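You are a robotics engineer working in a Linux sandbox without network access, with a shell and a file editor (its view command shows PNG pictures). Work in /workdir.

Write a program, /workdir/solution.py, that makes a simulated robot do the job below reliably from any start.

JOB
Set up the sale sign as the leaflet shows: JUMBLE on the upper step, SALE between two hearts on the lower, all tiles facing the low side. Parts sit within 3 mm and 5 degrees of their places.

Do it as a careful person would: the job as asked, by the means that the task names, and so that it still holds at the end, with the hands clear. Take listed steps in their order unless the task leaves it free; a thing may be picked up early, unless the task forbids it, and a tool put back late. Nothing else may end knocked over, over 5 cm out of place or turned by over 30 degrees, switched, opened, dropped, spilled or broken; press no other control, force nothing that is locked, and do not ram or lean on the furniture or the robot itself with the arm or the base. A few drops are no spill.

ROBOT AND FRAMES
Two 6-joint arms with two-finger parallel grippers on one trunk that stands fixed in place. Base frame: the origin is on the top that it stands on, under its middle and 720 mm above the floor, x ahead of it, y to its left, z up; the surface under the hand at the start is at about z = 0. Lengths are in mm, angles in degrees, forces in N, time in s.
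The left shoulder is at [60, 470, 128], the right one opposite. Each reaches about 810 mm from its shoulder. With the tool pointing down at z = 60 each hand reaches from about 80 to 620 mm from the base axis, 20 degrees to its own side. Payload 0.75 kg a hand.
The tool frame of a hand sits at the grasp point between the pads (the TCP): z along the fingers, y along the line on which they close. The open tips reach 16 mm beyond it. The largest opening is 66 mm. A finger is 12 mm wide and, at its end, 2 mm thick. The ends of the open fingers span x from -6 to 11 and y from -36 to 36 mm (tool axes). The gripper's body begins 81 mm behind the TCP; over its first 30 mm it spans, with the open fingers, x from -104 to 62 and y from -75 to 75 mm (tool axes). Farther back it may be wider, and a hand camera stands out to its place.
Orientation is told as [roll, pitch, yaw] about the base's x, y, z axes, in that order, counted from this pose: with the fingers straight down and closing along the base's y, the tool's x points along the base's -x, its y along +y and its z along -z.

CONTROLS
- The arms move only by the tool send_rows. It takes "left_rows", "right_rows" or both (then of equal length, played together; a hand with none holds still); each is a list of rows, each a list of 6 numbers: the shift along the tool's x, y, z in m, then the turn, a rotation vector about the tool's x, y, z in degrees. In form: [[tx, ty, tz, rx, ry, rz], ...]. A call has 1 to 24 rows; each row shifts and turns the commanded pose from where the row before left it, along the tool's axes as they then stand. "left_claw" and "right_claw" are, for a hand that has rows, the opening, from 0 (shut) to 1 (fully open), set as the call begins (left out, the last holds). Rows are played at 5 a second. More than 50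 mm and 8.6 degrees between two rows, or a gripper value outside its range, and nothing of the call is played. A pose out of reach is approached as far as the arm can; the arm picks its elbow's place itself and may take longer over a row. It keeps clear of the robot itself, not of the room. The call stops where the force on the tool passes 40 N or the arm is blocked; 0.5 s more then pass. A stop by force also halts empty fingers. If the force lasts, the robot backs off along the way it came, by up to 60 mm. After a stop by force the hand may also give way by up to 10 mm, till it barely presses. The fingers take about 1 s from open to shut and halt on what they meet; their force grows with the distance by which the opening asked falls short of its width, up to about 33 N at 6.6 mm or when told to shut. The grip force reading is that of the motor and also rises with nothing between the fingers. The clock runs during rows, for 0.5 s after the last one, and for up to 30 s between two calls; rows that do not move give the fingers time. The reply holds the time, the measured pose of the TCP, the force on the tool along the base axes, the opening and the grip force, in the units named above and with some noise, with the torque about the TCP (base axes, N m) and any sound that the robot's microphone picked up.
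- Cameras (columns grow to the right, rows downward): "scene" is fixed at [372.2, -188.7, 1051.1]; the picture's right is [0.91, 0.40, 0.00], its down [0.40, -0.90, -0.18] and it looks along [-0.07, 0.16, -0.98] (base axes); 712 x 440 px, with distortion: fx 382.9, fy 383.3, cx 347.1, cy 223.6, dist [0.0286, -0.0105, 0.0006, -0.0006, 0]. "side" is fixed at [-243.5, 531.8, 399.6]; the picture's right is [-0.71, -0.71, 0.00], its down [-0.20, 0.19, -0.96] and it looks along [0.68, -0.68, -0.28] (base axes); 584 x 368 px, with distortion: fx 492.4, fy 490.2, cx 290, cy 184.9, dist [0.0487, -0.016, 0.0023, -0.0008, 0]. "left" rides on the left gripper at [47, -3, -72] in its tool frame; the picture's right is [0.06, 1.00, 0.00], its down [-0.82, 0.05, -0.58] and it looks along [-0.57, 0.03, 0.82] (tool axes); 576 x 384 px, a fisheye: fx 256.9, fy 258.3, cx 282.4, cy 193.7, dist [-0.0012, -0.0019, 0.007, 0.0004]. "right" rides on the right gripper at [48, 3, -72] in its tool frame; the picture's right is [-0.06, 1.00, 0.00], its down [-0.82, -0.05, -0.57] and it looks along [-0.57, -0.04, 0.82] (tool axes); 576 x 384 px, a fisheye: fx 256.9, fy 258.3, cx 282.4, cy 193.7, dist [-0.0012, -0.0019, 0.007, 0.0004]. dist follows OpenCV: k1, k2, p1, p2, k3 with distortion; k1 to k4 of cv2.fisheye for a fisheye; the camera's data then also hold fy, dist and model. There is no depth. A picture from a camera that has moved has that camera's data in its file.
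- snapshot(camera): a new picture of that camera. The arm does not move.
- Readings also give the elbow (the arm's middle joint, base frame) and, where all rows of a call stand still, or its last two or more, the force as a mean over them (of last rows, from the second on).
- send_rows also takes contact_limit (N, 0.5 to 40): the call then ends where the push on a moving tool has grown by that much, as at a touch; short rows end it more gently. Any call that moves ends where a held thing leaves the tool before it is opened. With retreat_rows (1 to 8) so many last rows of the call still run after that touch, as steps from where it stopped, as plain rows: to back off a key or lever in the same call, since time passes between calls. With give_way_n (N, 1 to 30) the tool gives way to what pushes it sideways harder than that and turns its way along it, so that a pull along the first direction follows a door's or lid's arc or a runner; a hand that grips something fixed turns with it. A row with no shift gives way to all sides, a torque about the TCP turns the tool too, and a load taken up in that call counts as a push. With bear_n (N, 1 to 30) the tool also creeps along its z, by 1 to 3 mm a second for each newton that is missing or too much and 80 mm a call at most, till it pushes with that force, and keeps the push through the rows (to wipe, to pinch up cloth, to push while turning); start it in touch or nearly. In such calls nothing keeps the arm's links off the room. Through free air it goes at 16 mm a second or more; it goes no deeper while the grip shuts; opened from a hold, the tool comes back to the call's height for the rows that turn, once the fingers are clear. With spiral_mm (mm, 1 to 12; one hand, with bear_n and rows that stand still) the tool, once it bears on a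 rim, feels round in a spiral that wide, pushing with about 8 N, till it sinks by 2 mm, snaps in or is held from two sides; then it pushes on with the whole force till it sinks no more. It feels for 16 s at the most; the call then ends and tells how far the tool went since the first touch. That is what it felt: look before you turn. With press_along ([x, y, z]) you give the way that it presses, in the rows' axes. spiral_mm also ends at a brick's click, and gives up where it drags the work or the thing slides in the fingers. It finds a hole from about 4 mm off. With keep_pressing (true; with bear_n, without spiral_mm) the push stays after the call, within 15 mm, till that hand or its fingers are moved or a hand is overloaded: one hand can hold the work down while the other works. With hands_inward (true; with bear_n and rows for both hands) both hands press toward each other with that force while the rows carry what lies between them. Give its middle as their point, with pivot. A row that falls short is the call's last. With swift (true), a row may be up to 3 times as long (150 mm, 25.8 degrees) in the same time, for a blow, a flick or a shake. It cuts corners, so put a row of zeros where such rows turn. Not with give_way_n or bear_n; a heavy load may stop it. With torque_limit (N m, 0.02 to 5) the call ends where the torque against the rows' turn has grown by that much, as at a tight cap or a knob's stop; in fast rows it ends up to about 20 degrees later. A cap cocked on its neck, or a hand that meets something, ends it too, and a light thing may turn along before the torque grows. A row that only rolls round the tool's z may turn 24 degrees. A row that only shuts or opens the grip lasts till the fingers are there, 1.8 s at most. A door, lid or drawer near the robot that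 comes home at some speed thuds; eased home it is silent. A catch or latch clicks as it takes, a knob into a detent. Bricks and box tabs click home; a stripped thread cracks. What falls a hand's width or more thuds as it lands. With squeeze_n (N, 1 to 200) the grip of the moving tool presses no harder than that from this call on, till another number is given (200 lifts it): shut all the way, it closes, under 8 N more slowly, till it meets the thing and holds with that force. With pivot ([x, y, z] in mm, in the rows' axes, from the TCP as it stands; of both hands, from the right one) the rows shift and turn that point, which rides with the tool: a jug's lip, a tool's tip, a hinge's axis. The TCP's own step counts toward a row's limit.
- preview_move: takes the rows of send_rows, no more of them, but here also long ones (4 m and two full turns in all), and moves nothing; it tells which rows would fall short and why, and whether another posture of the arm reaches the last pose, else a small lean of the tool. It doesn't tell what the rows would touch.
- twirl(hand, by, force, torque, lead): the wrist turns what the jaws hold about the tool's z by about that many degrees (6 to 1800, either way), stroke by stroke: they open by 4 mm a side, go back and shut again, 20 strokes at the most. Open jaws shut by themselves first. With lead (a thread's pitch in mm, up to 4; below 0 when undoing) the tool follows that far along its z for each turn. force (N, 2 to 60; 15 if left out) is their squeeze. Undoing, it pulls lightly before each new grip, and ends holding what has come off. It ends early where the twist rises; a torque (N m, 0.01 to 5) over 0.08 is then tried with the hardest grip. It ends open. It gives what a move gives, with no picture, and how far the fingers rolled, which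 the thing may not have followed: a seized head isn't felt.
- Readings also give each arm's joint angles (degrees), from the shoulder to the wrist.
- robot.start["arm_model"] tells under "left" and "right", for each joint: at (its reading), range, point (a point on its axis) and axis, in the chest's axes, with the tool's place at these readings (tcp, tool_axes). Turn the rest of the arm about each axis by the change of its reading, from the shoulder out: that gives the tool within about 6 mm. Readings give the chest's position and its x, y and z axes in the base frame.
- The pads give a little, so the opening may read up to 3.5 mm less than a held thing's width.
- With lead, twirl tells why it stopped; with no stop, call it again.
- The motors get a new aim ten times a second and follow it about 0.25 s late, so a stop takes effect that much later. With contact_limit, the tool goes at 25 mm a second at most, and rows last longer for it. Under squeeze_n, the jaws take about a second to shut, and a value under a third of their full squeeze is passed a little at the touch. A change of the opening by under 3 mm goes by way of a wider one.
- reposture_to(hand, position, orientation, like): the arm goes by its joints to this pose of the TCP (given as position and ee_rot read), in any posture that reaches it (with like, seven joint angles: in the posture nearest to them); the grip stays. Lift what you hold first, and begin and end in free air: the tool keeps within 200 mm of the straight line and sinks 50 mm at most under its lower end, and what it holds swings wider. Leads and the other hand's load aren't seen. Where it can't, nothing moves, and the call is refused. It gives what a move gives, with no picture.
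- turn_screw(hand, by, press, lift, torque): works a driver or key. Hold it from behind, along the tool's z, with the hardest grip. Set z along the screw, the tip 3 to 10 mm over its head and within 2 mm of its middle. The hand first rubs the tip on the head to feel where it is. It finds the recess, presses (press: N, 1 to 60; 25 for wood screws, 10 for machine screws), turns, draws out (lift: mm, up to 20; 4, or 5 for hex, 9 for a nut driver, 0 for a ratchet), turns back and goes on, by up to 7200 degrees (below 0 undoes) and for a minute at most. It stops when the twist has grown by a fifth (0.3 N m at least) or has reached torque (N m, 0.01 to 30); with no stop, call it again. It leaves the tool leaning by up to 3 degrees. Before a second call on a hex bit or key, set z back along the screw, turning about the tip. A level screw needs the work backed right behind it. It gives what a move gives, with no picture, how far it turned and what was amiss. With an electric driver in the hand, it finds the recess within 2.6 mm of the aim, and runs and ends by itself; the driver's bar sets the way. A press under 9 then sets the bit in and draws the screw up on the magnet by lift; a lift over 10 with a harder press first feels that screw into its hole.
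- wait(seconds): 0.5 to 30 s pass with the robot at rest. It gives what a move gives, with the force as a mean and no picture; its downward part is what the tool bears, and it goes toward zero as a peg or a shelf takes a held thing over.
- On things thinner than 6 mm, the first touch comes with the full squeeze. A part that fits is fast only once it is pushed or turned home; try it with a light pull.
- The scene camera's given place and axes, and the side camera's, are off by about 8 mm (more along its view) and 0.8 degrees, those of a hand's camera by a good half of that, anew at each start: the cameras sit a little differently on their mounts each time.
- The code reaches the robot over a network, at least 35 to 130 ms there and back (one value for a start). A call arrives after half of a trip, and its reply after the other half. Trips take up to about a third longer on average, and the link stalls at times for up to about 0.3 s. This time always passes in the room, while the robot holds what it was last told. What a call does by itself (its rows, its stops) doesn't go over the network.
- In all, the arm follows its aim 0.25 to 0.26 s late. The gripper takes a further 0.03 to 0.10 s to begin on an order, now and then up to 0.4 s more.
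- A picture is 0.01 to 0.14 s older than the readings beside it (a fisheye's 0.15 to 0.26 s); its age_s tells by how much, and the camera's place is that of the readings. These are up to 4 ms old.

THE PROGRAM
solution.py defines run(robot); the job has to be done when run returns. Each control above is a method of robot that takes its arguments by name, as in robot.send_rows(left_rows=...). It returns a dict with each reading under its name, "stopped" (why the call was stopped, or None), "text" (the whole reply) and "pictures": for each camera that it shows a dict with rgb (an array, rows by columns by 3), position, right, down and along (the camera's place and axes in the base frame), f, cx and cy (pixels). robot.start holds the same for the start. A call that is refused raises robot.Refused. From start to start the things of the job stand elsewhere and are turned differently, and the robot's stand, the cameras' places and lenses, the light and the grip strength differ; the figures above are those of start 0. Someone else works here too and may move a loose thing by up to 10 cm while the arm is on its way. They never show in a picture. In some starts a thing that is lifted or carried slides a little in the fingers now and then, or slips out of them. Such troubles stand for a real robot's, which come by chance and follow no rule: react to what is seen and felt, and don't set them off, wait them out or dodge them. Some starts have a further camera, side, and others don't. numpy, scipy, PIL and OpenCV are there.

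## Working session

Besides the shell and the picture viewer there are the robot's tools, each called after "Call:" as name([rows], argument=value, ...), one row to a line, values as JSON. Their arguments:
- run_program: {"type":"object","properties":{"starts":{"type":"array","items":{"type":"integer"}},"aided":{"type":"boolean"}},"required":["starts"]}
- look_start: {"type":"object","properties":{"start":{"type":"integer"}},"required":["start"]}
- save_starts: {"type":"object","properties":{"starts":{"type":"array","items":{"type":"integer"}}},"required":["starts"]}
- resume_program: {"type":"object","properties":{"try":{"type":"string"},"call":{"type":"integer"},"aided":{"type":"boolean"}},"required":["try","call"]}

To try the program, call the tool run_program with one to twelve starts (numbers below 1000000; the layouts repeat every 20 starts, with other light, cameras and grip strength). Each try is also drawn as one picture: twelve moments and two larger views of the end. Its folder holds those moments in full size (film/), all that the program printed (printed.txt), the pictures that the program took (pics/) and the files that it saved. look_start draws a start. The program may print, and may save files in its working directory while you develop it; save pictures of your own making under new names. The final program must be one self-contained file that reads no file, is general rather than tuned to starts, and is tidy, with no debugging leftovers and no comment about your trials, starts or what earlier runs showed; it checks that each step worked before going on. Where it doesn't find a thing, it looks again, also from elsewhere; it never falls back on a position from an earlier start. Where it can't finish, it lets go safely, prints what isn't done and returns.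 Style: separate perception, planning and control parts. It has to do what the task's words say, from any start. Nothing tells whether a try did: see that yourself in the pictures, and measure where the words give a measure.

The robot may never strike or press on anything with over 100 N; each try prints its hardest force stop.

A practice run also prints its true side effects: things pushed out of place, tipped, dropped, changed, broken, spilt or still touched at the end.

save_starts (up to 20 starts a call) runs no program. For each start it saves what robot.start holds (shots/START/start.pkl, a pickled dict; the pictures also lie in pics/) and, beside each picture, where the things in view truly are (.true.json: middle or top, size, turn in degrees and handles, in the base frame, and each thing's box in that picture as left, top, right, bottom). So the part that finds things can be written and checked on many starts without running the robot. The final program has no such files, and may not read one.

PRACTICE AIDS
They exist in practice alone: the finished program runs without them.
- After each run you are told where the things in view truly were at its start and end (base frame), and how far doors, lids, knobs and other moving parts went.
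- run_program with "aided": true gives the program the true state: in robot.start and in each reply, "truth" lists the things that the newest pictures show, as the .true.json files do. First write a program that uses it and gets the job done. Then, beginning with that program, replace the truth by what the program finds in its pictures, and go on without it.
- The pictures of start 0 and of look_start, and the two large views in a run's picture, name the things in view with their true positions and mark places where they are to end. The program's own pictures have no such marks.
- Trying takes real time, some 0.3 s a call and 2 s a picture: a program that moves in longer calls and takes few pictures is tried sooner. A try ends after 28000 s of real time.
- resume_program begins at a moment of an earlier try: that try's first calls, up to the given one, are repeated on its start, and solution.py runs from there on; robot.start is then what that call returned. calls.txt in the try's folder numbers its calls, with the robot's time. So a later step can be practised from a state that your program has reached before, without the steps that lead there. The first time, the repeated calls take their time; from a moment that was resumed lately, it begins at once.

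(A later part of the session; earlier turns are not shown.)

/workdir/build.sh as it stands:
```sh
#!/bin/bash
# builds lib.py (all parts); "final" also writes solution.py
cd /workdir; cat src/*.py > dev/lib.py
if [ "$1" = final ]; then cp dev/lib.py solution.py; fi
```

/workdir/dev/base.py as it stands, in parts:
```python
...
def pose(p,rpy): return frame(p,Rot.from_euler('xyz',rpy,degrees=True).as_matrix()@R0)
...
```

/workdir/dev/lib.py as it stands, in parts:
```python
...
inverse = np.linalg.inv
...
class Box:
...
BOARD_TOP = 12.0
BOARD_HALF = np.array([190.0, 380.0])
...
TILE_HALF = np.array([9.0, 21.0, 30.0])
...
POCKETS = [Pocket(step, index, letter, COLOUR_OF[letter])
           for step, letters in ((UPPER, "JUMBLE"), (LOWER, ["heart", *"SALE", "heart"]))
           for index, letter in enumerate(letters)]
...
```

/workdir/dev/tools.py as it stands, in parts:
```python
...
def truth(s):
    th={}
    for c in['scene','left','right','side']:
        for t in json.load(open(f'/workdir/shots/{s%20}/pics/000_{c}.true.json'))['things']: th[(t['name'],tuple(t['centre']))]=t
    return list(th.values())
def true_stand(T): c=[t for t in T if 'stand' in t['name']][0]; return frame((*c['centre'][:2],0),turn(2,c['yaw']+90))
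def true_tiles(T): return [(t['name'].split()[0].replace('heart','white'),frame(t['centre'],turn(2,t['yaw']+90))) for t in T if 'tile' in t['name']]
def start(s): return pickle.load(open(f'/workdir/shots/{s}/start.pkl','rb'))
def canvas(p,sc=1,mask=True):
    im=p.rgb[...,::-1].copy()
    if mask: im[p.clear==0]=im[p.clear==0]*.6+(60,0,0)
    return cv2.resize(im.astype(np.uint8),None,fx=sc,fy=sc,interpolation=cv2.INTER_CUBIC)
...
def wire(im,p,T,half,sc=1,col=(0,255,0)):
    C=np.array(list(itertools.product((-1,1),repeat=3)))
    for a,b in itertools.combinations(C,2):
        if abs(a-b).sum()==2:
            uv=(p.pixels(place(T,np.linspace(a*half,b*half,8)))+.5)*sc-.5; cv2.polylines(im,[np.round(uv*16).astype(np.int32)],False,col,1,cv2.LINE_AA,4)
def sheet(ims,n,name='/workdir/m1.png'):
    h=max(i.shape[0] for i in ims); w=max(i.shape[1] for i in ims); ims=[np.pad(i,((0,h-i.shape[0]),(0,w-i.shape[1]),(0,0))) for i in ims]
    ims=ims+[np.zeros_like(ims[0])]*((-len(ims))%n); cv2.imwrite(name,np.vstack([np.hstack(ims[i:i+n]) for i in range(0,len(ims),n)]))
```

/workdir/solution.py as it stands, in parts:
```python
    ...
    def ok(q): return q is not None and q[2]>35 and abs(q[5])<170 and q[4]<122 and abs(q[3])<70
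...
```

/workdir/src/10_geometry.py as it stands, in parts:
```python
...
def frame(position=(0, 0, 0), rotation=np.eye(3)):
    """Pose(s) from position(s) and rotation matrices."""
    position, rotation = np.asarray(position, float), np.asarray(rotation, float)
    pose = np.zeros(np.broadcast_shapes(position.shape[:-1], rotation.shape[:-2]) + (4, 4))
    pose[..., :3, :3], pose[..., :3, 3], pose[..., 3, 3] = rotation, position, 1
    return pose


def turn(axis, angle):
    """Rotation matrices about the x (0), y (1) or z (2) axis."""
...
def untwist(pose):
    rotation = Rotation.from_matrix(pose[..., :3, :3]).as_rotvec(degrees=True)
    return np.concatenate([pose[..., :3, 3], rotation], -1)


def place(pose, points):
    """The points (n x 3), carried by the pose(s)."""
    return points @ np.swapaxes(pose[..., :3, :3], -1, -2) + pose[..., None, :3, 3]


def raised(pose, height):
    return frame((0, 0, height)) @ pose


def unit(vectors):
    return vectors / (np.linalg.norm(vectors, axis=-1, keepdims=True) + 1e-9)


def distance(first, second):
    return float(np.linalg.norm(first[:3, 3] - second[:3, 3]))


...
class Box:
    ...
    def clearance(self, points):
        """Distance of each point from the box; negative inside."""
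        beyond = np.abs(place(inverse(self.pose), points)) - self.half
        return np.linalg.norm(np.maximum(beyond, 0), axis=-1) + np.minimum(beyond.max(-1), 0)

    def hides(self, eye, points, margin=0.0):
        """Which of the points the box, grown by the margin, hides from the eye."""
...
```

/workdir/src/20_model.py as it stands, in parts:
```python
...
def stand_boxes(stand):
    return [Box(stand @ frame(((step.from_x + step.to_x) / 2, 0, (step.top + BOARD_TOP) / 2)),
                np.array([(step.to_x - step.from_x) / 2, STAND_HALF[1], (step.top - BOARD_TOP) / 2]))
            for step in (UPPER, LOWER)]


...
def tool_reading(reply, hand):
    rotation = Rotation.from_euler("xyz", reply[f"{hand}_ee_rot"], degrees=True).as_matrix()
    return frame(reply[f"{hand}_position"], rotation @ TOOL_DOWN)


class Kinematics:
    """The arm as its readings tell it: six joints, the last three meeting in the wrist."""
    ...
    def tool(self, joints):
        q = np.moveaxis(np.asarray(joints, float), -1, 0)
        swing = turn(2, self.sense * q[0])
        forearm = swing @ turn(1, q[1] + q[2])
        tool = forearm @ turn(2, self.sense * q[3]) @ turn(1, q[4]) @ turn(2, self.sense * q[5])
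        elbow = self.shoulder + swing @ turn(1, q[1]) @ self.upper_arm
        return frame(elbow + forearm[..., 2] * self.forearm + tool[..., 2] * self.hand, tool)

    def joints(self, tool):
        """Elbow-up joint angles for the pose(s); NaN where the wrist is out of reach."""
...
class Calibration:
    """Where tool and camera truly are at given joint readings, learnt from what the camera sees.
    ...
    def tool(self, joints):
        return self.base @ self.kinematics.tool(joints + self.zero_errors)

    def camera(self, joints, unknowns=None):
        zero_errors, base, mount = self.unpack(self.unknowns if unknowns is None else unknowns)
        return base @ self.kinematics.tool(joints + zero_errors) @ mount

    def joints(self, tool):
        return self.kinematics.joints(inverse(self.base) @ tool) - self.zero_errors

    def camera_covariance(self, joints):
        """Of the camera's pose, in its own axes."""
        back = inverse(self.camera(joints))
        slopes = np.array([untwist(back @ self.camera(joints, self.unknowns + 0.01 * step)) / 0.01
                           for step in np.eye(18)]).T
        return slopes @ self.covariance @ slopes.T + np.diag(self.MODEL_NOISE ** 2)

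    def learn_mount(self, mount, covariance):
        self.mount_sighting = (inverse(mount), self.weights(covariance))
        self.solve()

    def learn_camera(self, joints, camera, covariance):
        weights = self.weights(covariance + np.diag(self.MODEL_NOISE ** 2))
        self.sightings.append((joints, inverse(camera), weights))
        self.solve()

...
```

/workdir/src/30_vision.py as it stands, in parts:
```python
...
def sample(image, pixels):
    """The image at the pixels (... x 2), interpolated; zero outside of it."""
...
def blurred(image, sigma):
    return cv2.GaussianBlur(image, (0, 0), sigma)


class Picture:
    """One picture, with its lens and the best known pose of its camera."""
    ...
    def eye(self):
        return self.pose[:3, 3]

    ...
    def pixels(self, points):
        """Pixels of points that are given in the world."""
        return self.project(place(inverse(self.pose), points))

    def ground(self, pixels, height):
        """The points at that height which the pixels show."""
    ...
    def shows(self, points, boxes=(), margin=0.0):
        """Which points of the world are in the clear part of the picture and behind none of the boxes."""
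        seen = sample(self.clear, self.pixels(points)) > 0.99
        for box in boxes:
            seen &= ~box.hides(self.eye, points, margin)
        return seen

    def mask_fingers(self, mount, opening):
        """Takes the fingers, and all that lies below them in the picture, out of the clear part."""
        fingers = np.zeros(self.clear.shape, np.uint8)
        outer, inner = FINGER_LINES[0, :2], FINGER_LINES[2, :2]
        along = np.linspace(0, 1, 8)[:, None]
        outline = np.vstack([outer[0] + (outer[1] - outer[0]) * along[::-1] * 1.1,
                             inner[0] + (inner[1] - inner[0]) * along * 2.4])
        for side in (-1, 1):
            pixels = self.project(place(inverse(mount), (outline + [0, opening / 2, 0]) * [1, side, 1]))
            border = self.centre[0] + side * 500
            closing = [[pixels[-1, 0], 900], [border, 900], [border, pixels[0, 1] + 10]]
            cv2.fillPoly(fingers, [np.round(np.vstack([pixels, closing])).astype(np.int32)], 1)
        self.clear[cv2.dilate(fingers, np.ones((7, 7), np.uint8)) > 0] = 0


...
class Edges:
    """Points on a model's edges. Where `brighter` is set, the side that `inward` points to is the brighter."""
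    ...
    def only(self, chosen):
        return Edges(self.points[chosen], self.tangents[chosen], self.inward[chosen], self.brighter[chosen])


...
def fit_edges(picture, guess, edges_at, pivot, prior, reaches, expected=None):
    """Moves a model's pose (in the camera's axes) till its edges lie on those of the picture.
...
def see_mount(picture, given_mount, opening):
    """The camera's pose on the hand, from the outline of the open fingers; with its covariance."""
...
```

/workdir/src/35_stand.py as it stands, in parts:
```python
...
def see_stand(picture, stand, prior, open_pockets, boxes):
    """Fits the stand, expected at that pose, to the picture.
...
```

View /workdir/m1.png

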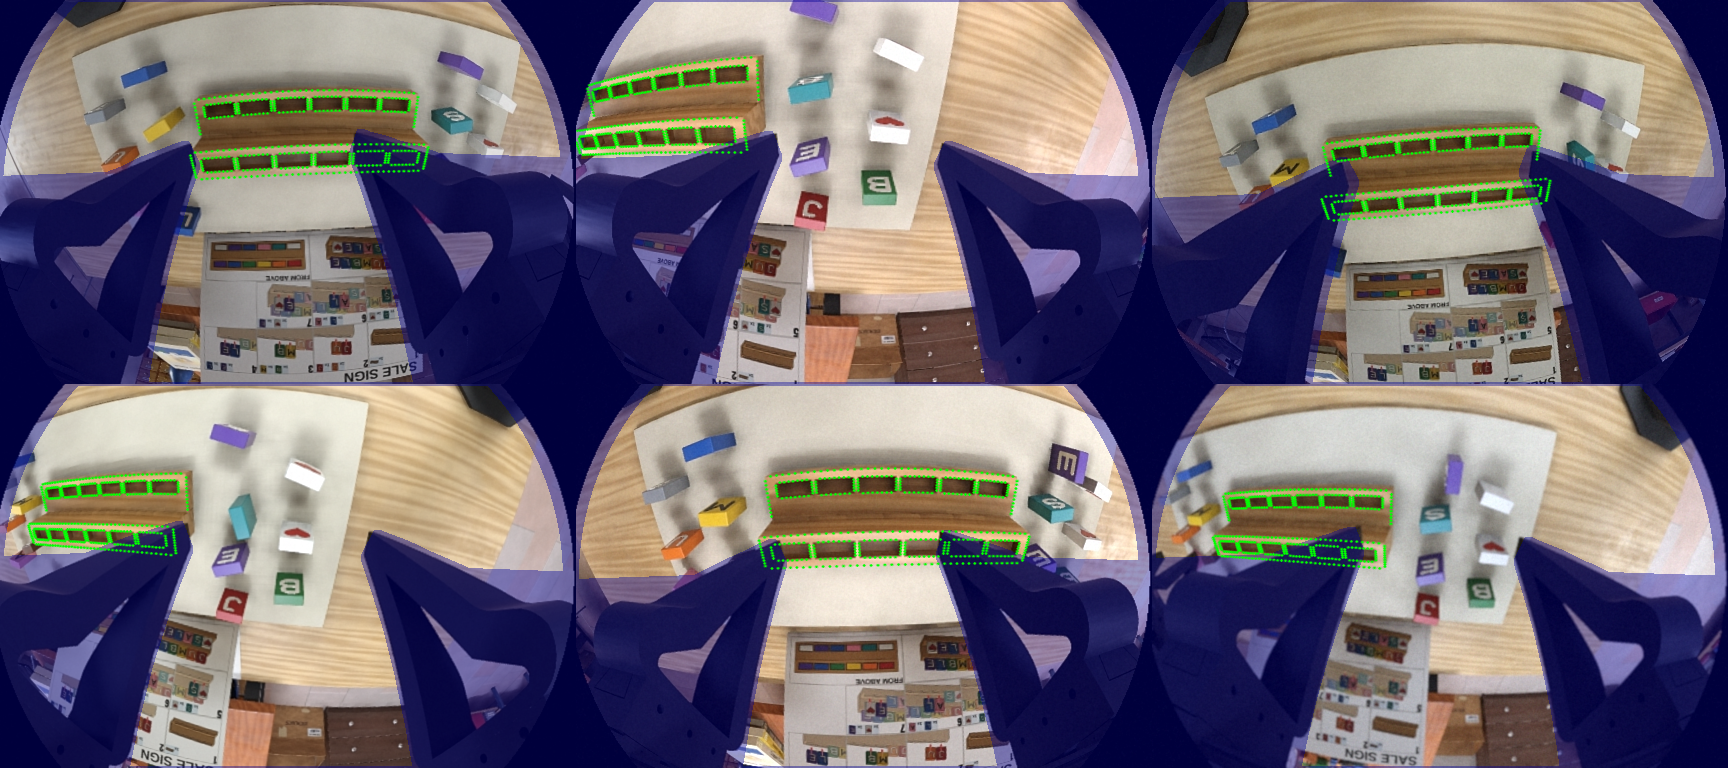

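```bash
cd /workdir; sed -i 's/along\[::-1\] \* 1.1,/along[::-1] * (1.1 + opening \/ 110),/' src/30_vision.py; ./build.sh; cd dev; cat > mkset.py <<'EOF'
from tools import *
out=[]
for s,h,W,clear,m,sh in pickle.load(open('startposes.pkl','rb')):
    st=start(s); p=Picture(st['pictures'][h]); M=inverse(tool_reading(st,h))@p.pose; p.mask_fingers(see_mount(p,M,66)[0],66); p.pose=W; out.append((s,h,'start',p))
for s in(4,7,6):
    L=pickle.load(open(f'/workdir/runs/004_start{s}/log.pkl','rb')); st=L[0]['r']; S=true_stand(truth(s))
    for h in('right','left'):
        p=Picture(st['pictures'][h]); k=Kinematics(st,h); M=inverse(tool_reading(st,h))@p.pose; c=Calibration(k,M); c.learn_mount(*see_mount(p,M,66)); P=[]; errs=[]
        for d in [st['pictures'][h]]+[e['r']['pictures'][h] for e in L if e['kind']=='snap' and e['cam']==h]:
            p=Picture(d); q=k.joints(p.pose@inverse(M)); p.mask_fingers(c.mount,66); p.pose=c.camera(q); t0=time.time()
            f=see_stand(p,S,c.camera_covariance(q),POCKETS,[]); W=S@inverse(f.pose); P.append((p,q))
            if f.matched>80 and f.share>.75:
                e=untwist(inverse(c.tool(q))@W@inverse(c.mount)); errs.append(f"{np.linalg.norm(e[:3]):.1f}/{np.linalg.norm(e[3:]):.1f}"); c.learn_camera(q,W,f.covariance)
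            else: errs.append(f'({f.matched}/{f.tried})')
        print(s,h,' '.join(errs[:20]),c.unknowns.round(1),round(time.time()-t0,2))
        for i,(p,q) in enumerate(P[1:12]): p.pose=c.camera(q); out.append((s,h,i,p))
for s,h,i,p in out: p.rgb=p.rgb.astype(np.uint8); p.clear=p.clear.astype(np.uint8)
pickle.dump(out,open('set1.pkl','wb'))
EOF
python3 mkset.py; cat >> tools.py <<'EOF'
def loadset(name='set1'):
    for s,h,i,p in pickle.load(open(f'/workdir/dev/{name}.pkl','rb')):
        q=Picture.__new__(Picture); q.__dict__.update(p.__dict__); q.rgb=p.rgb.astype(np.float32); q.clear=p.clear.astype(np.float32); yield s,h,i,q
EOF
cat > col1.py <<'EOF'
from tools import *
rows=[]; rng=np.random.default_rng(0)
for s,h,i,p in loadset():
    T=truth(s); S=true_stand(T); tiles=true_tiles(T); boxes=[Box(t,TILE_HALF) for c,t in tiles]+stand_boxes(S)
    g=place(S,np.c_[rng.uniform(-150,210,3000),rng.uniform(-370,370,3000),np.full(3000,12.)]); g=g[p.shows(g,boxes,4)]; rgb=blurred(p.rgb,.8)
    B=sample(rgb,p.pixels(g)); ref=np.median(B,0)
    for b in B[::40]: rows.append(('board','t',*(b/ref),s,*ref))
    for j,(c,t) in enumerate(tiles):
        if np.linalg.norm(t[:3,3]-p.eye)>380: continue
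        e=place(inverse(t),p.eye[None])[0]
        for ax in range(3):
            sg=np.sign(e[ax])
            if (abs(e[ax])-TILE_HALF[ax])/np.linalg.norm(e)<.3: continue
            P=rng.uniform(-.55,.55,(30,3))*TILE_HALF
            if ax==0 and sg<0: P[:,2]=rng.uniform(-24,-14,30)
            P[:,ax]=sg*TILE_HALF[ax]; P=place(t,P); ok=p.shows(P,boxes[:j]+boxes[j+1:],3)
            if ok.sum()>20: rows.append((c,'t' if ax==2 else 's',*(np.median(sample(rgb,p.pixels(P[ok])),0)/ref),s,*ref))
pickle.dump(rows,open('col1.pkl','wb'))
im=np.full((900,1500,3),40,np.uint8); cols=dict(board=(150,190,200),red=(0,0,255),orange=(0,140,255),yellow=(0,255,255),green=(0,200,0),blue=(255,80,0),purple=(255,0,160),teal=(200,200,0),pink=(200,150,255),white=(255,255,255),grey=(140,140,140),brown=(30,70,130))
for r in rows:
    v=np.array(r[2:5])+.04; a=(v[0]-v[1])/v.max(); b=((v[0]+v[1])/2-v[2])/v.max()
    cv2.circle(im,(int(450+a*480),int(450-b*480)),2,cols[r[0]],-1 if r[1]=='t' else 1)
    if r[0] in('board','white','grey','brown','pink','orange','red'): cv2.circle(im,(int(1200+(b if r[0] in('board','white','grey') else 9)*900),int(850-v.max()*520)),2,cols[r[0]],-1 if r[1]=='t' else 1)
cv2.imwrite('/workdir/m1.png',im)
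for c in cols:
    for f in 'ts':
        V=np.array([r[2:5] for r in rows if r[0]==c and r[1]==f])
        if len(V): print(c,f,len(V),np.median(V,0),np.percentile(V.max(1),[2,98]))
print(np.percentile([r[6:] for r in rows],[0,50,100],axis=0))
EOF
python3 col1.py
```

```text
4 right 4.3/2.9 2.2/0.3 0.9/0.1 1.1/0.4 (0/0) (0/0) 1.1/0.1 0.7/0.1 1.2/0.2 1.1/0.1 1.1/0.2 0.7/0.1 1.2/0.2 0.4/0.1 1.0/0.1 0.5/0.1 0.9/0.1 0.7/0.1 0.2/0.0 0.6/0.1 [-0.5 -0.1 -0.3  2.4  0.6 -2.2 -0.5 -2.3  1.5 -0.   0.1 -0.3  1.2 -1.3 -2.8 -0.2  0.5  0.7] 0.08
4 left 2.4/2.9 1.1/0.1 0.6/0.1 2.3/0.3 (0/0) (0/0) 2.6/0.2 1.1/0.1 0.6/0.0 1.4/0.1 0.9/0.1 0.5/0.1 1.2/0.1 1.0/0.0 1.1/0.1 0.8/0.1 1.1/0.1 1.0/0.1 0.7/0.0 1.0/0.1 [ 0.3  0.3  0.1 -1.9 -1.  -1.6 -2.8 -2.1  0.5 -0.3 -0.4 -0.2 -5.3  3.  -2.2  0.1  0.1  0.2] 0.07
7 right 4.6/7.2 4.9/0.9 0.8/0.1 0.9/0.4 (0/0) (0/0) 0.5/0.1 0.8/0.2 0.3/0.1 0.9/0.0 0.4/0.1 0.5/0.1 0.6/0.1 0.8/0.1 0.5/0.1 0.6/0.1 0.5/0.1 0.3/0.0 0.6/0.0 0.6/0.1 [ 1.2  0.1 -0.3 -5.7  0.4 -1.6  0.5  4.3 -0.8 -0.5 -0.3  0.7  2.9  0.1  0.4 -0.5 -0.1 -0.1] 0.07
7 left 7.7/5.6 3.7/0.2 0.4/0.0 1.7/0.2 (0/0) (0/0) 2.4/0.1 3.2/0.4 3.5/0.2 0.9/0.1 0.8/0.1 2.2/0.4 1.6/0.2 0.9/0.1 1.1/0.1 0.8/0.1 0.9/0.1 1.2/0.0 0.9/0.1 0.4/0.1 [-0.4  0.8 -0.5  1.7 -2.  -4.  -9.8  1.4  4.  -0.1 -0.4  0.2  2.3 -4.4  5.4 -0.2  0.3  0.2] 0.08
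6 right 3.6/2.7 3.0/0.1 0.5/0.0 0.9/0.7 (0/0) (0/2) 1.1/0.2 0.7/0.1 0.8/0.1 0.7/0.1 0.5/0.1 0.2/0.1 0.3/0.1 0.8/0.2 0.6/0.1 0.9/0.1 0.8/0.1 0.4/0.1 1.0/0.0 0.4/0.0 [ 0.1  0.  -0.4 -0.3 -0.6 -1.9 -5.3 -0.7  1.2 -0.2  0.1  0.  -2.5 -0.4 -7.9 -0.7  0.6 -0. ] 0.07
6 left 5.4/2.3 1.0/0.1 0.3/0.1 1.7/0.5 (0/0) (0/0) 2.2/0.1 1.1/0.2 0.8/0.3 0.5/0.1 0.3/0.1 0.8/0.1 0.8/0.1 0.5/0.1 0.2/0.1 0.6/0.1 0.4/0.1 0.5/0.1 0.3/0.1 0.4/0.1 [ 0.2  0.4 -0.2 -0.8 -1.5  0.9 -5.   0.6 -0.6  0.  -0.6 -0.1  0.3  0.6 -5.1 -0.1 -0.2  0. ] 0.07
board t 2579 [1. 1. 1.] [0.59 1.18]
red t 32 [1.01 0.62 0.72] [0.88 1.14]
red s 48 [0.54 0.2  0.2 ] [0.37 0.73]
orange t 21 [1.1  0.65 0.35] [1.03 1.23]
orange s 11 [0.81 0.44 0.21] [0.6  0.88]
yellow t 40 [1.12 0.98 0.4 ] [1.04 1.25]
yellow s 35 [0.75 0.61 0.2 ] [0.51 0.91]
green t 38 [0.53 0.8  0.7 ] [0.7  0.97]
green s 31 [0.2  0.35 0.23] [0.25 0.47]
blue t 38 [0.29 0.5  0.96] [0.87 1.36]
blue s 47 [0.22 0.33 0.63] [0.31 0.76]
purple t 83 [0.6  0.48 1.03] [0.88 1.26]
purple s 70 [0.37 0.29 0.53] [0.31 0.79]
teal t 50 [0.33 0.8  0.93] [0.84 1.  ]
teal s 31 [0.21 0.41 0.4 ] [0.27 0.64]
pink t 20 [1.16 0.82 1.03] [1.   1.26]
pink s 10 [0.64 0.38 0.43] [0.52 0.87]
white t 68 [1.21 1.24 1.31] [1.06 1.55]
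white s 34 [0.78 0.77 0.78] [0.56 1.04]
grey t 17 [0.69 0.74 0.85] [0.8  1.07]
grey s 13 [0.53 0.54 0.59] [0.47 0.69]
brown t 25 [0.6  0.44 0.38] [0.52 0.97]
brown s 17 [0.37 0.26 0.2 ] [0.23 0.44]
[[152.05 136.03 116.92]
 [194.69 194.36 184.09]
 [254.68 254.57 252.52]]
```

View /workdir/m1.png

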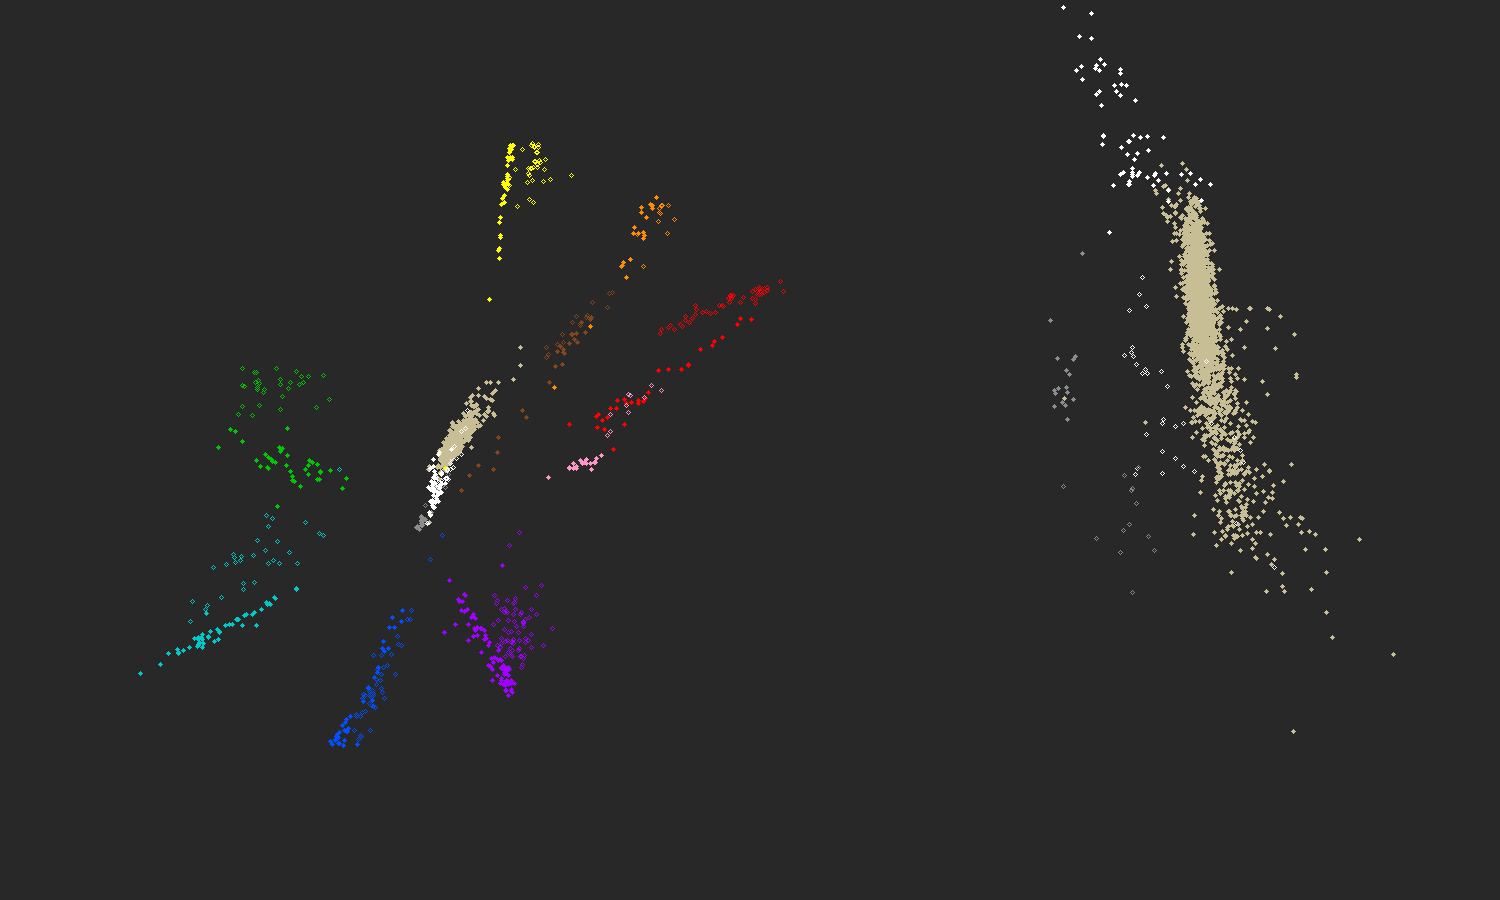

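```bash
cd /workdir/dev; cat > gl1.py <<'EOF'
from tools import *
acc={}; worst=(0,None)
yy,zz=np.meshgrid(np.arange(21,-21.1,-.25),np.arange(30,-30.1,-.25)); G=np.stack([np.full_like(yy,-9),yy,zz],-1).reshape(-1,3)
W=[]
for s,h,i,p in loadset():
    T=truth(s); S=true_stand(T); tiles=true_tiles(T); boxes=[Box(t,TILE_HALF) for c,t in tiles]+stand_boxes(S)
    if h=='left': W.append(((p.rgb.min(2)>250).mean(),s,i,canvas(p,1,False)))
    for j,(c,t) in enumerate(tiles):
        e=place(inverse(t),p.eye[None])[0]; q=-(e[0]+9)/np.linalg.norm(e)**2
        P=place(t,G)
        if q>0 and p.shows(P[::53],boxes[:j]+boxes[j+1:]).mean()>.97: acc.setdefault(c,[]).append((q,sample(p.rgb,p.pixels(P)).reshape(*yy.shape,3)))
ims=[]
for c,v in acc.items():
    v.sort(key=lambda a:-a[0]); im=np.mean([a[1] for a in v[:3]],0); im=(im/im.max()*255).astype(np.uint8)[...,::-1].copy()
    for z in range(0,241,40): cv2.line(im,(0,z),(5,z),(0,255,0),1)
    for y in range(4,169,40): cv2.line(im,(y,235),(y,240),(0,255,0),1)
    ims.append(im)
W.sort(key=lambda a:-a[0]); print([w[:3] for w in W[:5]])
top=np.hstack(ims); bot=np.hstack([w[3] for w in W[:3]]); cv2.imwrite('/workdir/m1.png',np.vstack([top,np.pad(bot,((0,0),(0,top.shape[1]-bot.shape[1]),(0,0)))]))
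EOF
python3 gl1.py
```

```text
[(np.float64(0.1298828125), 16, 'start'), (np.float64(0.01209400318287037), 9, 'start'), (np.float64(0.010832609953703705), 17, 'start'), (np.float64(0.010258427372685185), 7, 6), (np.float64(0.008128978587962963), 6, 5)]
```

View /workdir/m1.png

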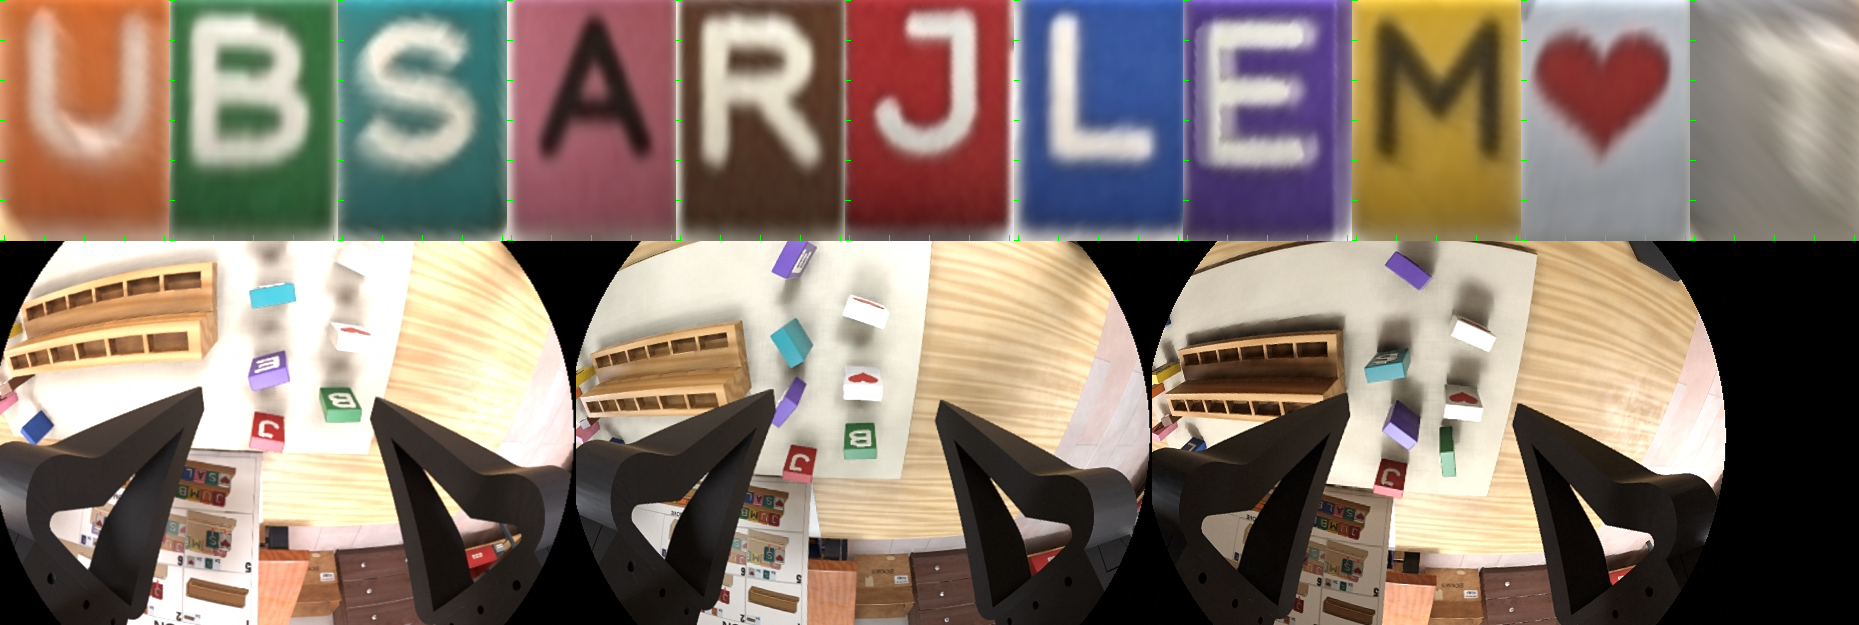

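```bash
cd /workdir; cat > src/37_tiles.py <<'EOF'

# ======================================================================================
# Perception: the tiles
# ======================================================================================

# How a tile can rest: on its foot, on its narrow side, on its back.
UPRIGHT, ON_SIDE, FLAT = np.eye(3), turn(0, 90), turn(1, 90)

# Colours as a share of the board's: the range on faces that look up, then on those that look sideways.
PAINTS = {
    "red": (((0.95, 0.33, 0.36), (1.05, 0.75, 0.85)), ((0.55, 0.14, 0.13), (0.55, 0.27, 0.27))),
    "orange": (((1.1, 0.6, 0.3), (1.15, 0.85, 0.7)), ((0.8, 0.41, 0.17), (0.8, 0.46, 0.25))),
    "yellow": (((1.12, 0.97, 0.35), (1.15, 1.05, 0.72)), ((0.75, 0.58, 0.18), (0.75, 0.63, 0.3))),
    "green": (((0.35, 0.75, 0.55), (0.7, 0.9, 0.85)), ((0.16, 0.35, 0.19), (0.26, 0.38, 0.28))),
    "blue": (((0.25, 0.48, 0.96), (0.7, 0.8, 1.1)), ((0.16, 0.3, 0.63), (0.36, 0.42, 0.6))),
    "purple": (((0.57, 0.43, 1.03), (0.85, 0.8, 1.12)), ((0.36, 0.24, 0.55), (0.42, 0.33, 0.5))),
    "teal": (((0.2, 0.8, 0.93), (0.6, 0.87, 1.0)), ((0.13, 0.42, 0.44), (0.29, 0.42, 0.4))),
    "pink": (((1.16, 0.78, 1.0), (1.16, 0.92, 1.1)), ((0.66, 0.36, 0.4), (0.66, 0.42, 0.5))),
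    "white": (((1.05, 1.05, 1.05), (1.35, 1.42, 1.6)), ((0.6, 0.58, 0.57), (0.95, 0.97, 1.03))),
    "grey": (((0.65, 0.7, 0.81), (0.8, 0.85, 0.97)), ((0.42, 0.42, 0.45), (0.56, 0.59, 0.66))),
    "brown": (((0.55, 0.38, 0.3), (0.85, 0.8, 0.88)), ((0.33, 0.21, 0.15), (0.4, 0.3, 0.26))),
    "board": (((0.65, 0.62, 0.58), (1.08, 1.08, 1.08)), ((0.55, 0.52, 0.47), (1.05, 1.05, 1.05))),
    "wood": (((0.75, 0.55, 0.35), (1.1, 0.92, 0.7)), ((0.4, 0.27, 0.15), (0.85, 0.68, 0.45))),
}
BACKGROUNDS = ("board", "wood")


@dataclass
class Sighting:
    """A tile as one picture shows it; its pose may be off by half a turn about any of its axes."""
    pose: np.ndarray
    quality: float
    precision: float
    colour_costs: dict
    face: float     # > 0: the face is on the pose's -x side; < 0: on its +x side
    top: float      # > 0: the glyph's head points along the pose's z

    @property
    def colour(self):
        return min(self.colour_costs, key=self.colour_costs.get)


def rest_height(rotation):
    return float(np.abs(rotation[2, :3]) @ TILE_HALF)


def tile_edges():
    """The edges of a tile, and for each point the outward normals of the two faces that meet there."""
    lines, faces = [], []
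    for axis, one, other in itertools.product(range(3), (-1, 1), (-1, 1)):
        normals = np.eye(3)[[(axis + 1) % 3, (axis + 2) % 3]] * [[one], [other]]
        middle, run, count = normals.sum(0) * TILE_HALF, np.eye(3)[axis] * TILE_HALF, int(4 + TILE_HALF[axis] / 3)
        lines.append((middle - run, middle + run, -normals.sum(0), False, count))
        faces += [normals] * count
    return Edges.along(lines), np.array(faces)


TILE_EDGES, TILE_EDGE_FACES = tile_edges()


def tile_edges_in_view(picture, pose, boxes):
    """The outline of a tile at that pose (camera axes), and the creases between faces that both show well."""
    sight = inverse(pose)[:3, 3] - TILE_EDGES.points
    facing = (TILE_EDGE_FACES * unit(sight)[:, None]).sum(-1)
    breadth = facing * 2 * (np.abs(TILE_EDGE_FACES[:, ::-1]) @ TILE_HALF)
    breadth *= picture.focal[0] / np.linalg.norm(sight, axis=1, keepdims=True)
    chosen = (facing.prod(1) < 0) | (breadth.min(1) > 3)
    return TILE_EDGES.only(chosen & picture.shows(place(picture.pose @ pose, TILE_EDGES.points), boxes, 1.0))


def fit_tile(picture, pose, spread, boxes, slack=2.5, axes=np.eye(3)):
    """Fits a tile near that pose (world); spread is its uncertainty along and about the axes, slack in mm."""
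    back = inverse(picture.pose)
    reach = float(np.clip(slack * picture.focal[0] / distance(pose, picture.pose), 2.5, 14))
    fit = fit_edges(picture, back @ pose, lambda guess: tile_edges_in_view(picture, guess, boxes),
                    back @ frame(pose[:3, 3], axes), np.diag(np.square(spread)), (reach, max(reach / 2, 2.5), 2, 2))
    fit.pose = picture.pose @ fit.pose
    return fit


def face_points(axis, side, along_one, along_other):
    """A grid on a tile's face; the two ranges are shares of the half sizes along the following axes."""
    grid = np.stack(np.meshgrid(side, np.linspace(*along_one), np.linspace(*along_other)), -1).reshape(-1, 3)
    return np.roll(grid, axis, axis=1) * TILE_HALF


def tint(rgb):
    rgb = np.asarray(rgb) + 0.04
    return np.array([(rgb[0] - rgb[1]) / rgb.max(), ((rgb[0] + rgb[1]) / 2 - rgb[2]) / rgb.max(), 0.3 * np.log(rgb.max())])


def colour_costs(picture, pose, white, boxes):
    """How ill each paint suits the faces in view."""
    eye = place(inverse(pose), picture.eye[None])[0]
    costs, total = dict.fromkeys(PAINTS, 0.0), 1e-6
    for axis in range(3):
        facing = (abs(eye[axis]) - TILE_HALF[axis]) / np.linalg.norm(eye)
        points = face_points(axis, np.sign(eye[axis]), (-0.7, 0.7, 6), (-0.7, 0.7, 8))
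        if axis == 0:
            points = np.vstack([face_points(0, np.sign(eye[0]), (-0.82, 0.82, 2), (-0.7, 0.7, 8)),
                                face_points(0, np.sign(eye[0]), (-0.7, 0.7, 10), (-0.65, 0.65, 2))])
        points = place(pose, points)
        points = points[picture.shows(points, boxes, 1.0)]
        if facing < 0.12 or len(points) < 12:
            continue
        seen = tint(np.median(sample(picture.rgb, picture.pixels(points)), 0) / white)
        looks_up = abs(pose[2, axis]) > 0.7
        for name, ranges in PAINTS.items():
            start, end = (tint(rgb) for rgb in ranges[0 if looks_up else 1])
            along = np.clip((seen - start) @ (end - start) / ((end - start) @ (end - start)), 0, 1)
            gap = (seen - start - along * (end - start)) * [1, 1, 1 if looks_up else 0.5]
            costs[name] += min(facing, 0.5) * np.log1p(gap @ gap / 0.06 ** 2)
        total += min(facing, 0.5)
    return {name: cost / total for name, cost in costs.items()} if total > 0.1 else None


def read_glyph(picture, pose, boxes):
    """Evidence for which broad side is the face and, if the face is in view, for which end is the top."""
    eye = place(inverse(pose), picture.eye[None])[0]
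    side, reach = np.sign(eye[0]), np.linalg.norm(eye)
    breadth = (abs(eye[0]) - TILE_HALF[0]) / reach * picture.focal[0] / reach * 50
    if breadth < 9:
        return 0.0, 0.0

    def ink(low, high):
        points = place(pose, face_points(0, side, (-0.62, 0.62, 14), (low, high, 10)))
        seen = picture.shows(points, boxes, 1.5)
        if seen.mean() < 0.7:
            return np.nan
        rgb = sample(picture.rgb, picture.pixels(points[seen]))
        plane = np.c_[points[seen] - points.mean(0), np.ones(seen.sum())]
        unevenness = rgb - plane @ np.linalg.lstsq(plane, rgb, rcond=1e-6)[0]
        return np.sqrt((unevenness ** 2).sum(1).mean()) / (np.linalg.norm(rgb.mean(0)) + 25)

    middle, head, foot = ink(-0.35, 0.35), ink(0.42, 0.8), ink(-0.8, -0.42)
    if np.isnan(middle):
        return 0.0, 0.0
    weight = min(breadth / 20, 2.0)
    written = float(np.clip(np.log(middle / 0.075) / 0.6, -1, 1))
    top = float(np.nan_to_num(np.clip(np.log(head / foot), -1, 1))) if written > 0.5 else 0.0
    return -side * written * weight, top * weight


def board_white(picture, board, boxes):
    """The board's colour in this picture."""
    grid = np.stack(np.meshgrid(np.linspace(-1, 1, 30), np.linspace(-1, 1, 60), 1), -1).reshape(-1, 3)
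    points = place(board, grid * [*(BOARD_HALF - 10), BOARD_TOP])
    points = points[picture.shows(points, boxes, 4) & (np.linalg.norm(points - picture.eye, axis=1) < 450)]
    return np.median(sample(picture.rgb, picture.pixels(points)), 0) if len(points) > 30 else np.full(3, 190.0)


def tile_proposals(picture, centre, radius, rest, allowed, floor=BOARD_TOP, scale=1.5):
    """Poses at which the outline of a resting tile's upper face shows, the clearest first."""
    half = np.abs(rest) @ TILE_HALF
    size = int((radius + 40) / scale)
    steps = np.arange(-size, size + 1) * scale
    cells = np.stack(np.meshgrid(steps + centre[0], steps + centre[1], floor + 2 * half[2]), -1)[:, :, 0]
    pixels = picture.pixels(cells.reshape(-1, 3)).reshape(len(steps), len(steps), 2)
    view = blurred(sample(blurred(picture.rgb, 0.6), pixels), 0.7)
    clear = cv2.erode(sample(picture.clear, pixels), np.ones((3, 3)))
    across, along = int(round(half[0] / scale)), int(round(half[1] / scale))
    best, best_yaw = np.zeros(clear.shape, np.float32), np.zeros(clear.shape)
    for yaw in np.arange(0, 180, 7.5):
        warp = cv2.getRotationMatrix2D((size, size), yaw, 1)
        turned, usable = (cv2.warpAffine(image, warp, clear.shape) for image in (view, clear))
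        response = 0
        for axis, offset, kernel in ((1, across, (1, 2 * along - 3)), (0, along, (2 * across - 3, 1))):
            rise = cv2.blur(cv2.Sobel(turned, -1, axis, 1 - axis, ksize=1) * usable[..., None], kernel)
            rise = cv2.sqrt(cv2.transform(rise * rise, np.ones((1, 3), np.float32)))
            rise = rise / (rise + 14)
            response = response + (np.roll(rise, offset, axis) + np.roll(rise, -offset, axis)) / 4
        response = cv2.warpAffine(response, warp, clear.shape, flags=cv2.WARP_INVERSE_MAP | cv2.INTER_LINEAR)
        best_yaw[response > best] = yaw
        best = np.maximum(best, response)
    peaks = (best >= cv2.dilate(best, np.ones((7, 7)))) & (best > 0.25) & (clear > 0.5)
    peaks &= np.linalg.norm(cells[..., :2] - centre[:2], axis=-1) < radius
    order = np.argsort(-best[peaks])
    middles, yaws = cells[peaks][order], best_yaw[peaks][order]
    return [frame(middle - [0, 0, half[2]], turn(2, yaw) @ rest)
            for middle, yaw, good in zip(middles, yaws, allowed(middles)) if good]


def sight_tile(picture, pose, white, boxes, spread=(8, 8, 1.2, 0.3, 0.3, 12)):
    """Fits a tile near the pose and reads its colour and glyph; None if there is no tile."""
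    fit = fit_tile(picture, pose, spread, boxes)
    whole = len(tile_edges_in_view(picture, inverse(picture.pose) @ fit.pose, ()).points)
    if fit.tried < 30 or fit.tried < 0.6 * whole or fit.share < 0.55:
        return None
    costs = colour_costs(picture, fit.pose, white, boxes)
    if costs is None:
        return None
    paints = {name: cost for name, cost in costs.items() if name not in BACKGROUNDS}
    misfit = min(paints.values())
    if misfit > 1.8 or misfit > min(costs[name] for name in BACKGROUNDS) + (0.6 if fit.share > 0.8 else 0.1):
        return None
    precision = 1 / np.trace(fit.covariance[:2, :2])
    return Sighting(fit.pose, fit.share * min(1.0, fit.tried / 50), precision, paints, *read_glyph(picture, fit.pose, boxes))


def find_tiles(picture, centre, radius, board, fixed, rests=(UPRIGHT,), floor=BOARD_TOP):
    """The tiles that rest within the radius of a point; `fixed` are the boxes of the stand and its tiles."""
    white = board_white(picture, board, fixed)

    def allowed(points):
        on_board = (np.abs(place(inverse(board), points)[:, :2]) < BOARD_HALF + 5).all(1)
        free = np.all([box.clearance(points * [1, 1, 0] + [0, 0, 20]) > 6 for box in fixed], 0)
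        return (on_board == (floor == BOARD_TOP)) & free & picture.shows(points, fixed)

    def behind(pose, others):
        return any(Box(other.pose, TILE_HALF).hides(picture.eye, raised(pose, rest_height(pose) - 3)[None, :3, 3], 1)[0]
                   or distance(pose, other.pose) < 17 for other in others)

    candidates = []
    for rest in rests:
        sure = []
        for pose in tile_proposals(picture, centre, radius, rest, allowed, floor)[:int(12 + radius / 5)]:
            if not behind(pose, sure):
                sighting = sight_tile(picture, pose, white, [*fixed, *(Box(other.pose, TILE_HALF) for other in sure)])
                if sighting:
                    candidates.append(sighting)
                    if sighting.quality > 0.85:
                        sure.append(sighting)
    found = []
    for sighting in sorted(candidates, key=lambda candidate: -candidate.quality):
        if not behind(sighting.pose, found):
            found.append(sighting)
    for sighting in found:
        others = [Box(other.pose, TILE_HALF) for other in found if other is not sighting]
        sighting.face, sighting.top = read_glyph(picture, sighting.pose, [*fixed, *others])
    return found

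EOF
./build.sh; cd dev; cat > t_tiles.py <<'EOF'
from tools import *
ims=[]; st=dict(n=0,miss=0,fp=0,col=0,face=0); E=[]; FA=[]; t0=time.time(); npic=0; Q=[]
for s,h,i,p in loadset():
    T=truth(s); S=true_stand(T); tiles=true_tiles(T); boxes=[Box(t,TILE_HALF) for c,t in tiles]+stand_boxes(S); B=S@frame((28,0,0)); npic+=1
    c=p.ground(np.array([[288.,110]]),72)[0]; F=find_tiles(p,c,250,B,stand_boxes(S)); bad=[]; used=set()
    for j,(col,t) in enumerate(tiles):
        m=[k for k,f in enumerate(F) if distance(f.pose,t)<8]; used|=set(m)
        top=place(t,face_points(2,1,(-1,1,3),(-1,1,3))); vis=p.shows(top,stand_boxes(S)).all() and np.linalg.norm(t[:2,3]-c[:2])<230 and distance(t,p.pose)<360
        st['n']+=vis
        if not m:
            if vis: st['miss']+=1; bad.append('miss '+col)
            continue
        f=F[m[0]]; d=untwist(inverse(t)@f.pose); flip=abs(d[5])>90; E.append([*d[:3],(d[5]+90)%180-90]); Q.append((f.quality,col))
        if f.colour!=col: st['col']+=1; bad.append(f'{col}->{f.colour} {f.colour_costs[col]:.1f}/{f.colour_costs[f.colour]:.1f}')
        ev=f.face*(-1 if flip else 1)
        if f.face: FA.append(ev)
        if ev<-.15 or f.top<-.1: st['face']+=1; bad.append(f'face {col} {ev:.1f} top {f.top:.1f}')
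    for k,f in enumerate(F):
        if k not in used: st['fp']+=1; bad.append(f'fp {f.colour} {f.quality:.2f} d{min(distance(f.pose,t) for c,t in tiles):.0f}')
    if bad:
        print(len(ims),s,h,i,bad); im=canvas(p)
        for k,f in enumerate(F): wire(im,p,f.pose,TILE_HALF,1,(0,255,0) if k in used else (0,0,255))
        ims.append(im[:270])
print(st,(time.time()-t0)/npic); E=np.array(E); print(np.percentile(abs(E),[50,95,100],axis=0),np.percentile(FA,[0,2,10,50]),np.percentile([q for q,c in Q],[0,5,20,50]),np.percentile([q for q,c in Q if c=='white'],[0,5,20,50]))
sheet(ims[:12],3)
EOF
python3 t_tiles.py | cut -c1-170 | tail -60
```

```text
6 6 left start ['fp white 0.62 d22', 'fp white 0.56 d18']
7 7 right start ['fp white 0.66 d26']
8 7 left start ['fp white 0.57 d19']
9 8 right start ['fp yellow 0.70 d10', 'fp white 0.69 d17']
10 9 right start ['fp white 0.60 d33', 'fp white 0.56 d37', 'fp white 0.55 d34']
11 9 left start ['fp brown 0.56 d15']
12 10 left start ['fp brown 0.65 d64', 'fp white 0.58 d22']
13 11 right start ['fp white 0.56 d44']
14 12 right start ['fp white 0.58 d42', 'fp white 0.57 d88']
15 12 left start ['fp white 0.56 d20']
16 13 right start ['fp white 0.63 d27', 'fp white 0.55 d31']
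17 13 left start ['fp grey 0.72 d17', 'fp white 0.63 d17']
18 16 left start ['miss white', 'fp brown 0.58 d18', 'fp brown 0.56 d80']
19 17 right start ['face brown 0.7 top -0.4']
20 18 right start ['fp white 0.68 d43', 'fp white 0.61 d30', 'fp white 0.56 d30']
21 4 right 0 ['fp white 0.59 d46', 'fp white 0.58 d64', 'fp grey 0.58 d36']
22 4 right 1 ['miss grey', 'fp white 0.61 d65', 'fp white 0.55 d67']
23 4 right 2 ['fp brown 0.68 d29', 'fp brown 0.57 d18', 'fp white 0.56 d71', 'fp brown 0.56 d24']
24 4 right 3 ['fp brown 0.59 d19', 'fp brown 0.59 d24']
25 4 right 4 ['fp white 0.59 d64']
26 4 right 5 ['fp brown 0.68 d18']
27 4 right 6 ['fp white 0.66 d28', 'fp white 0.60 d28']
28 4 right 7 ['miss grey', 'fp yellow 0.62 d19']
29 4 right 9 ['fp purple 0.66 d17']
30 4 right 10 ['fp purple 0.64 d17']
31 4 left 0 ['fp white 0.64 d46', 'fp white 0.62 d38', 'fp green 0.58 d17']
32 4 left 2 ['fp white 0.71 d28', 'fp white 0.66 d22']
33 4 left 3 ['fp white 0.62 d31', 'fp white 0.60 d16', 'fp white 0.59 d34']
34 4 left 4 ['fp white 0.57 d121']
35 4 left 5 ['fp white 0.57 d21']
36 4 left 6 ['fp red 0.64 d22']
37 4 left 7 ['fp brown 0.62 d166']
38 4 left 10 ['fp white 0.55 d94']
39 7 right 0 ['face brown 0.6 top -0.2', 'fp white 0.55 d71']
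40 7 right 2 ['fp white 0.67 d18', 'fp brown 0.61 d21']
41 7 right 3 ['fp blue 0.58 d15', 'fp orange 0.56 d21']
42 7 right 4 ['fp white 0.58 d104', 'fp white 0.57 d84']
43 7 right 5 ['fp white 0.55 d42']
44 7 right 6 ['fp white 0.66 d33']
45 7 right 8 ['fp brown 0.64 d25']
46 7 right 9 ['fp pink 0.62 d26']
47 7 right 10 ['miss brown', 'fp white 0.64 d24', 'fp brown 0.56 d39']
48 7 left 3 ['fp teal 0.59 d17', 'fp brown 0.56 d22']
49 7 left 5 ['fp white 0.56 d34']
50 7 left 6 ['fp yellow 0.60 d44', 'fp yellow 0.50 d18']
51 6 right 0 ['face brown 0.6 top -0.2']
52 6 right 1 ['miss grey', 'fp white 0.57 d33']
53 6 right 2 ['fp brown 0.62 d41']
54 6 right 8 ['fp red 0.68 d16']
55 6 left 0 ['fp white 0.63 d18']
56 6 left 1 ['fp white 0.62 d31', 'fp brown 0.56 d31']
57 6 left 2 ['fp white 0.60 d23']
58 6 left 4 ['fp white 0.60 d77', 'fp brown 0.56 d28']
59 6 left 5 ['fp grey 0.93 d39', 'fp yellow 0.78 d42']
60 6 left 6 ['fp green 0.57 d42']
61 6 left 10 ['fp white 0.55 d20', 'fp grey 0.54 d26']
{'n': np.int64(309), 'miss': 5, 'fp': 100, 'col': 0, 'face': 3} 0.47888711038625464
[[ 0.89  0.66  0.85  0.83]
 [ 2.27  2.12  1.69  3.2 ]
 [ 7.65  4.77  2.45 26.14]] [0.07 0.36 0.49 0.81] [0.55 0.73 0.82 0.91] [0.55 0.69 0.79 0.87]
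```

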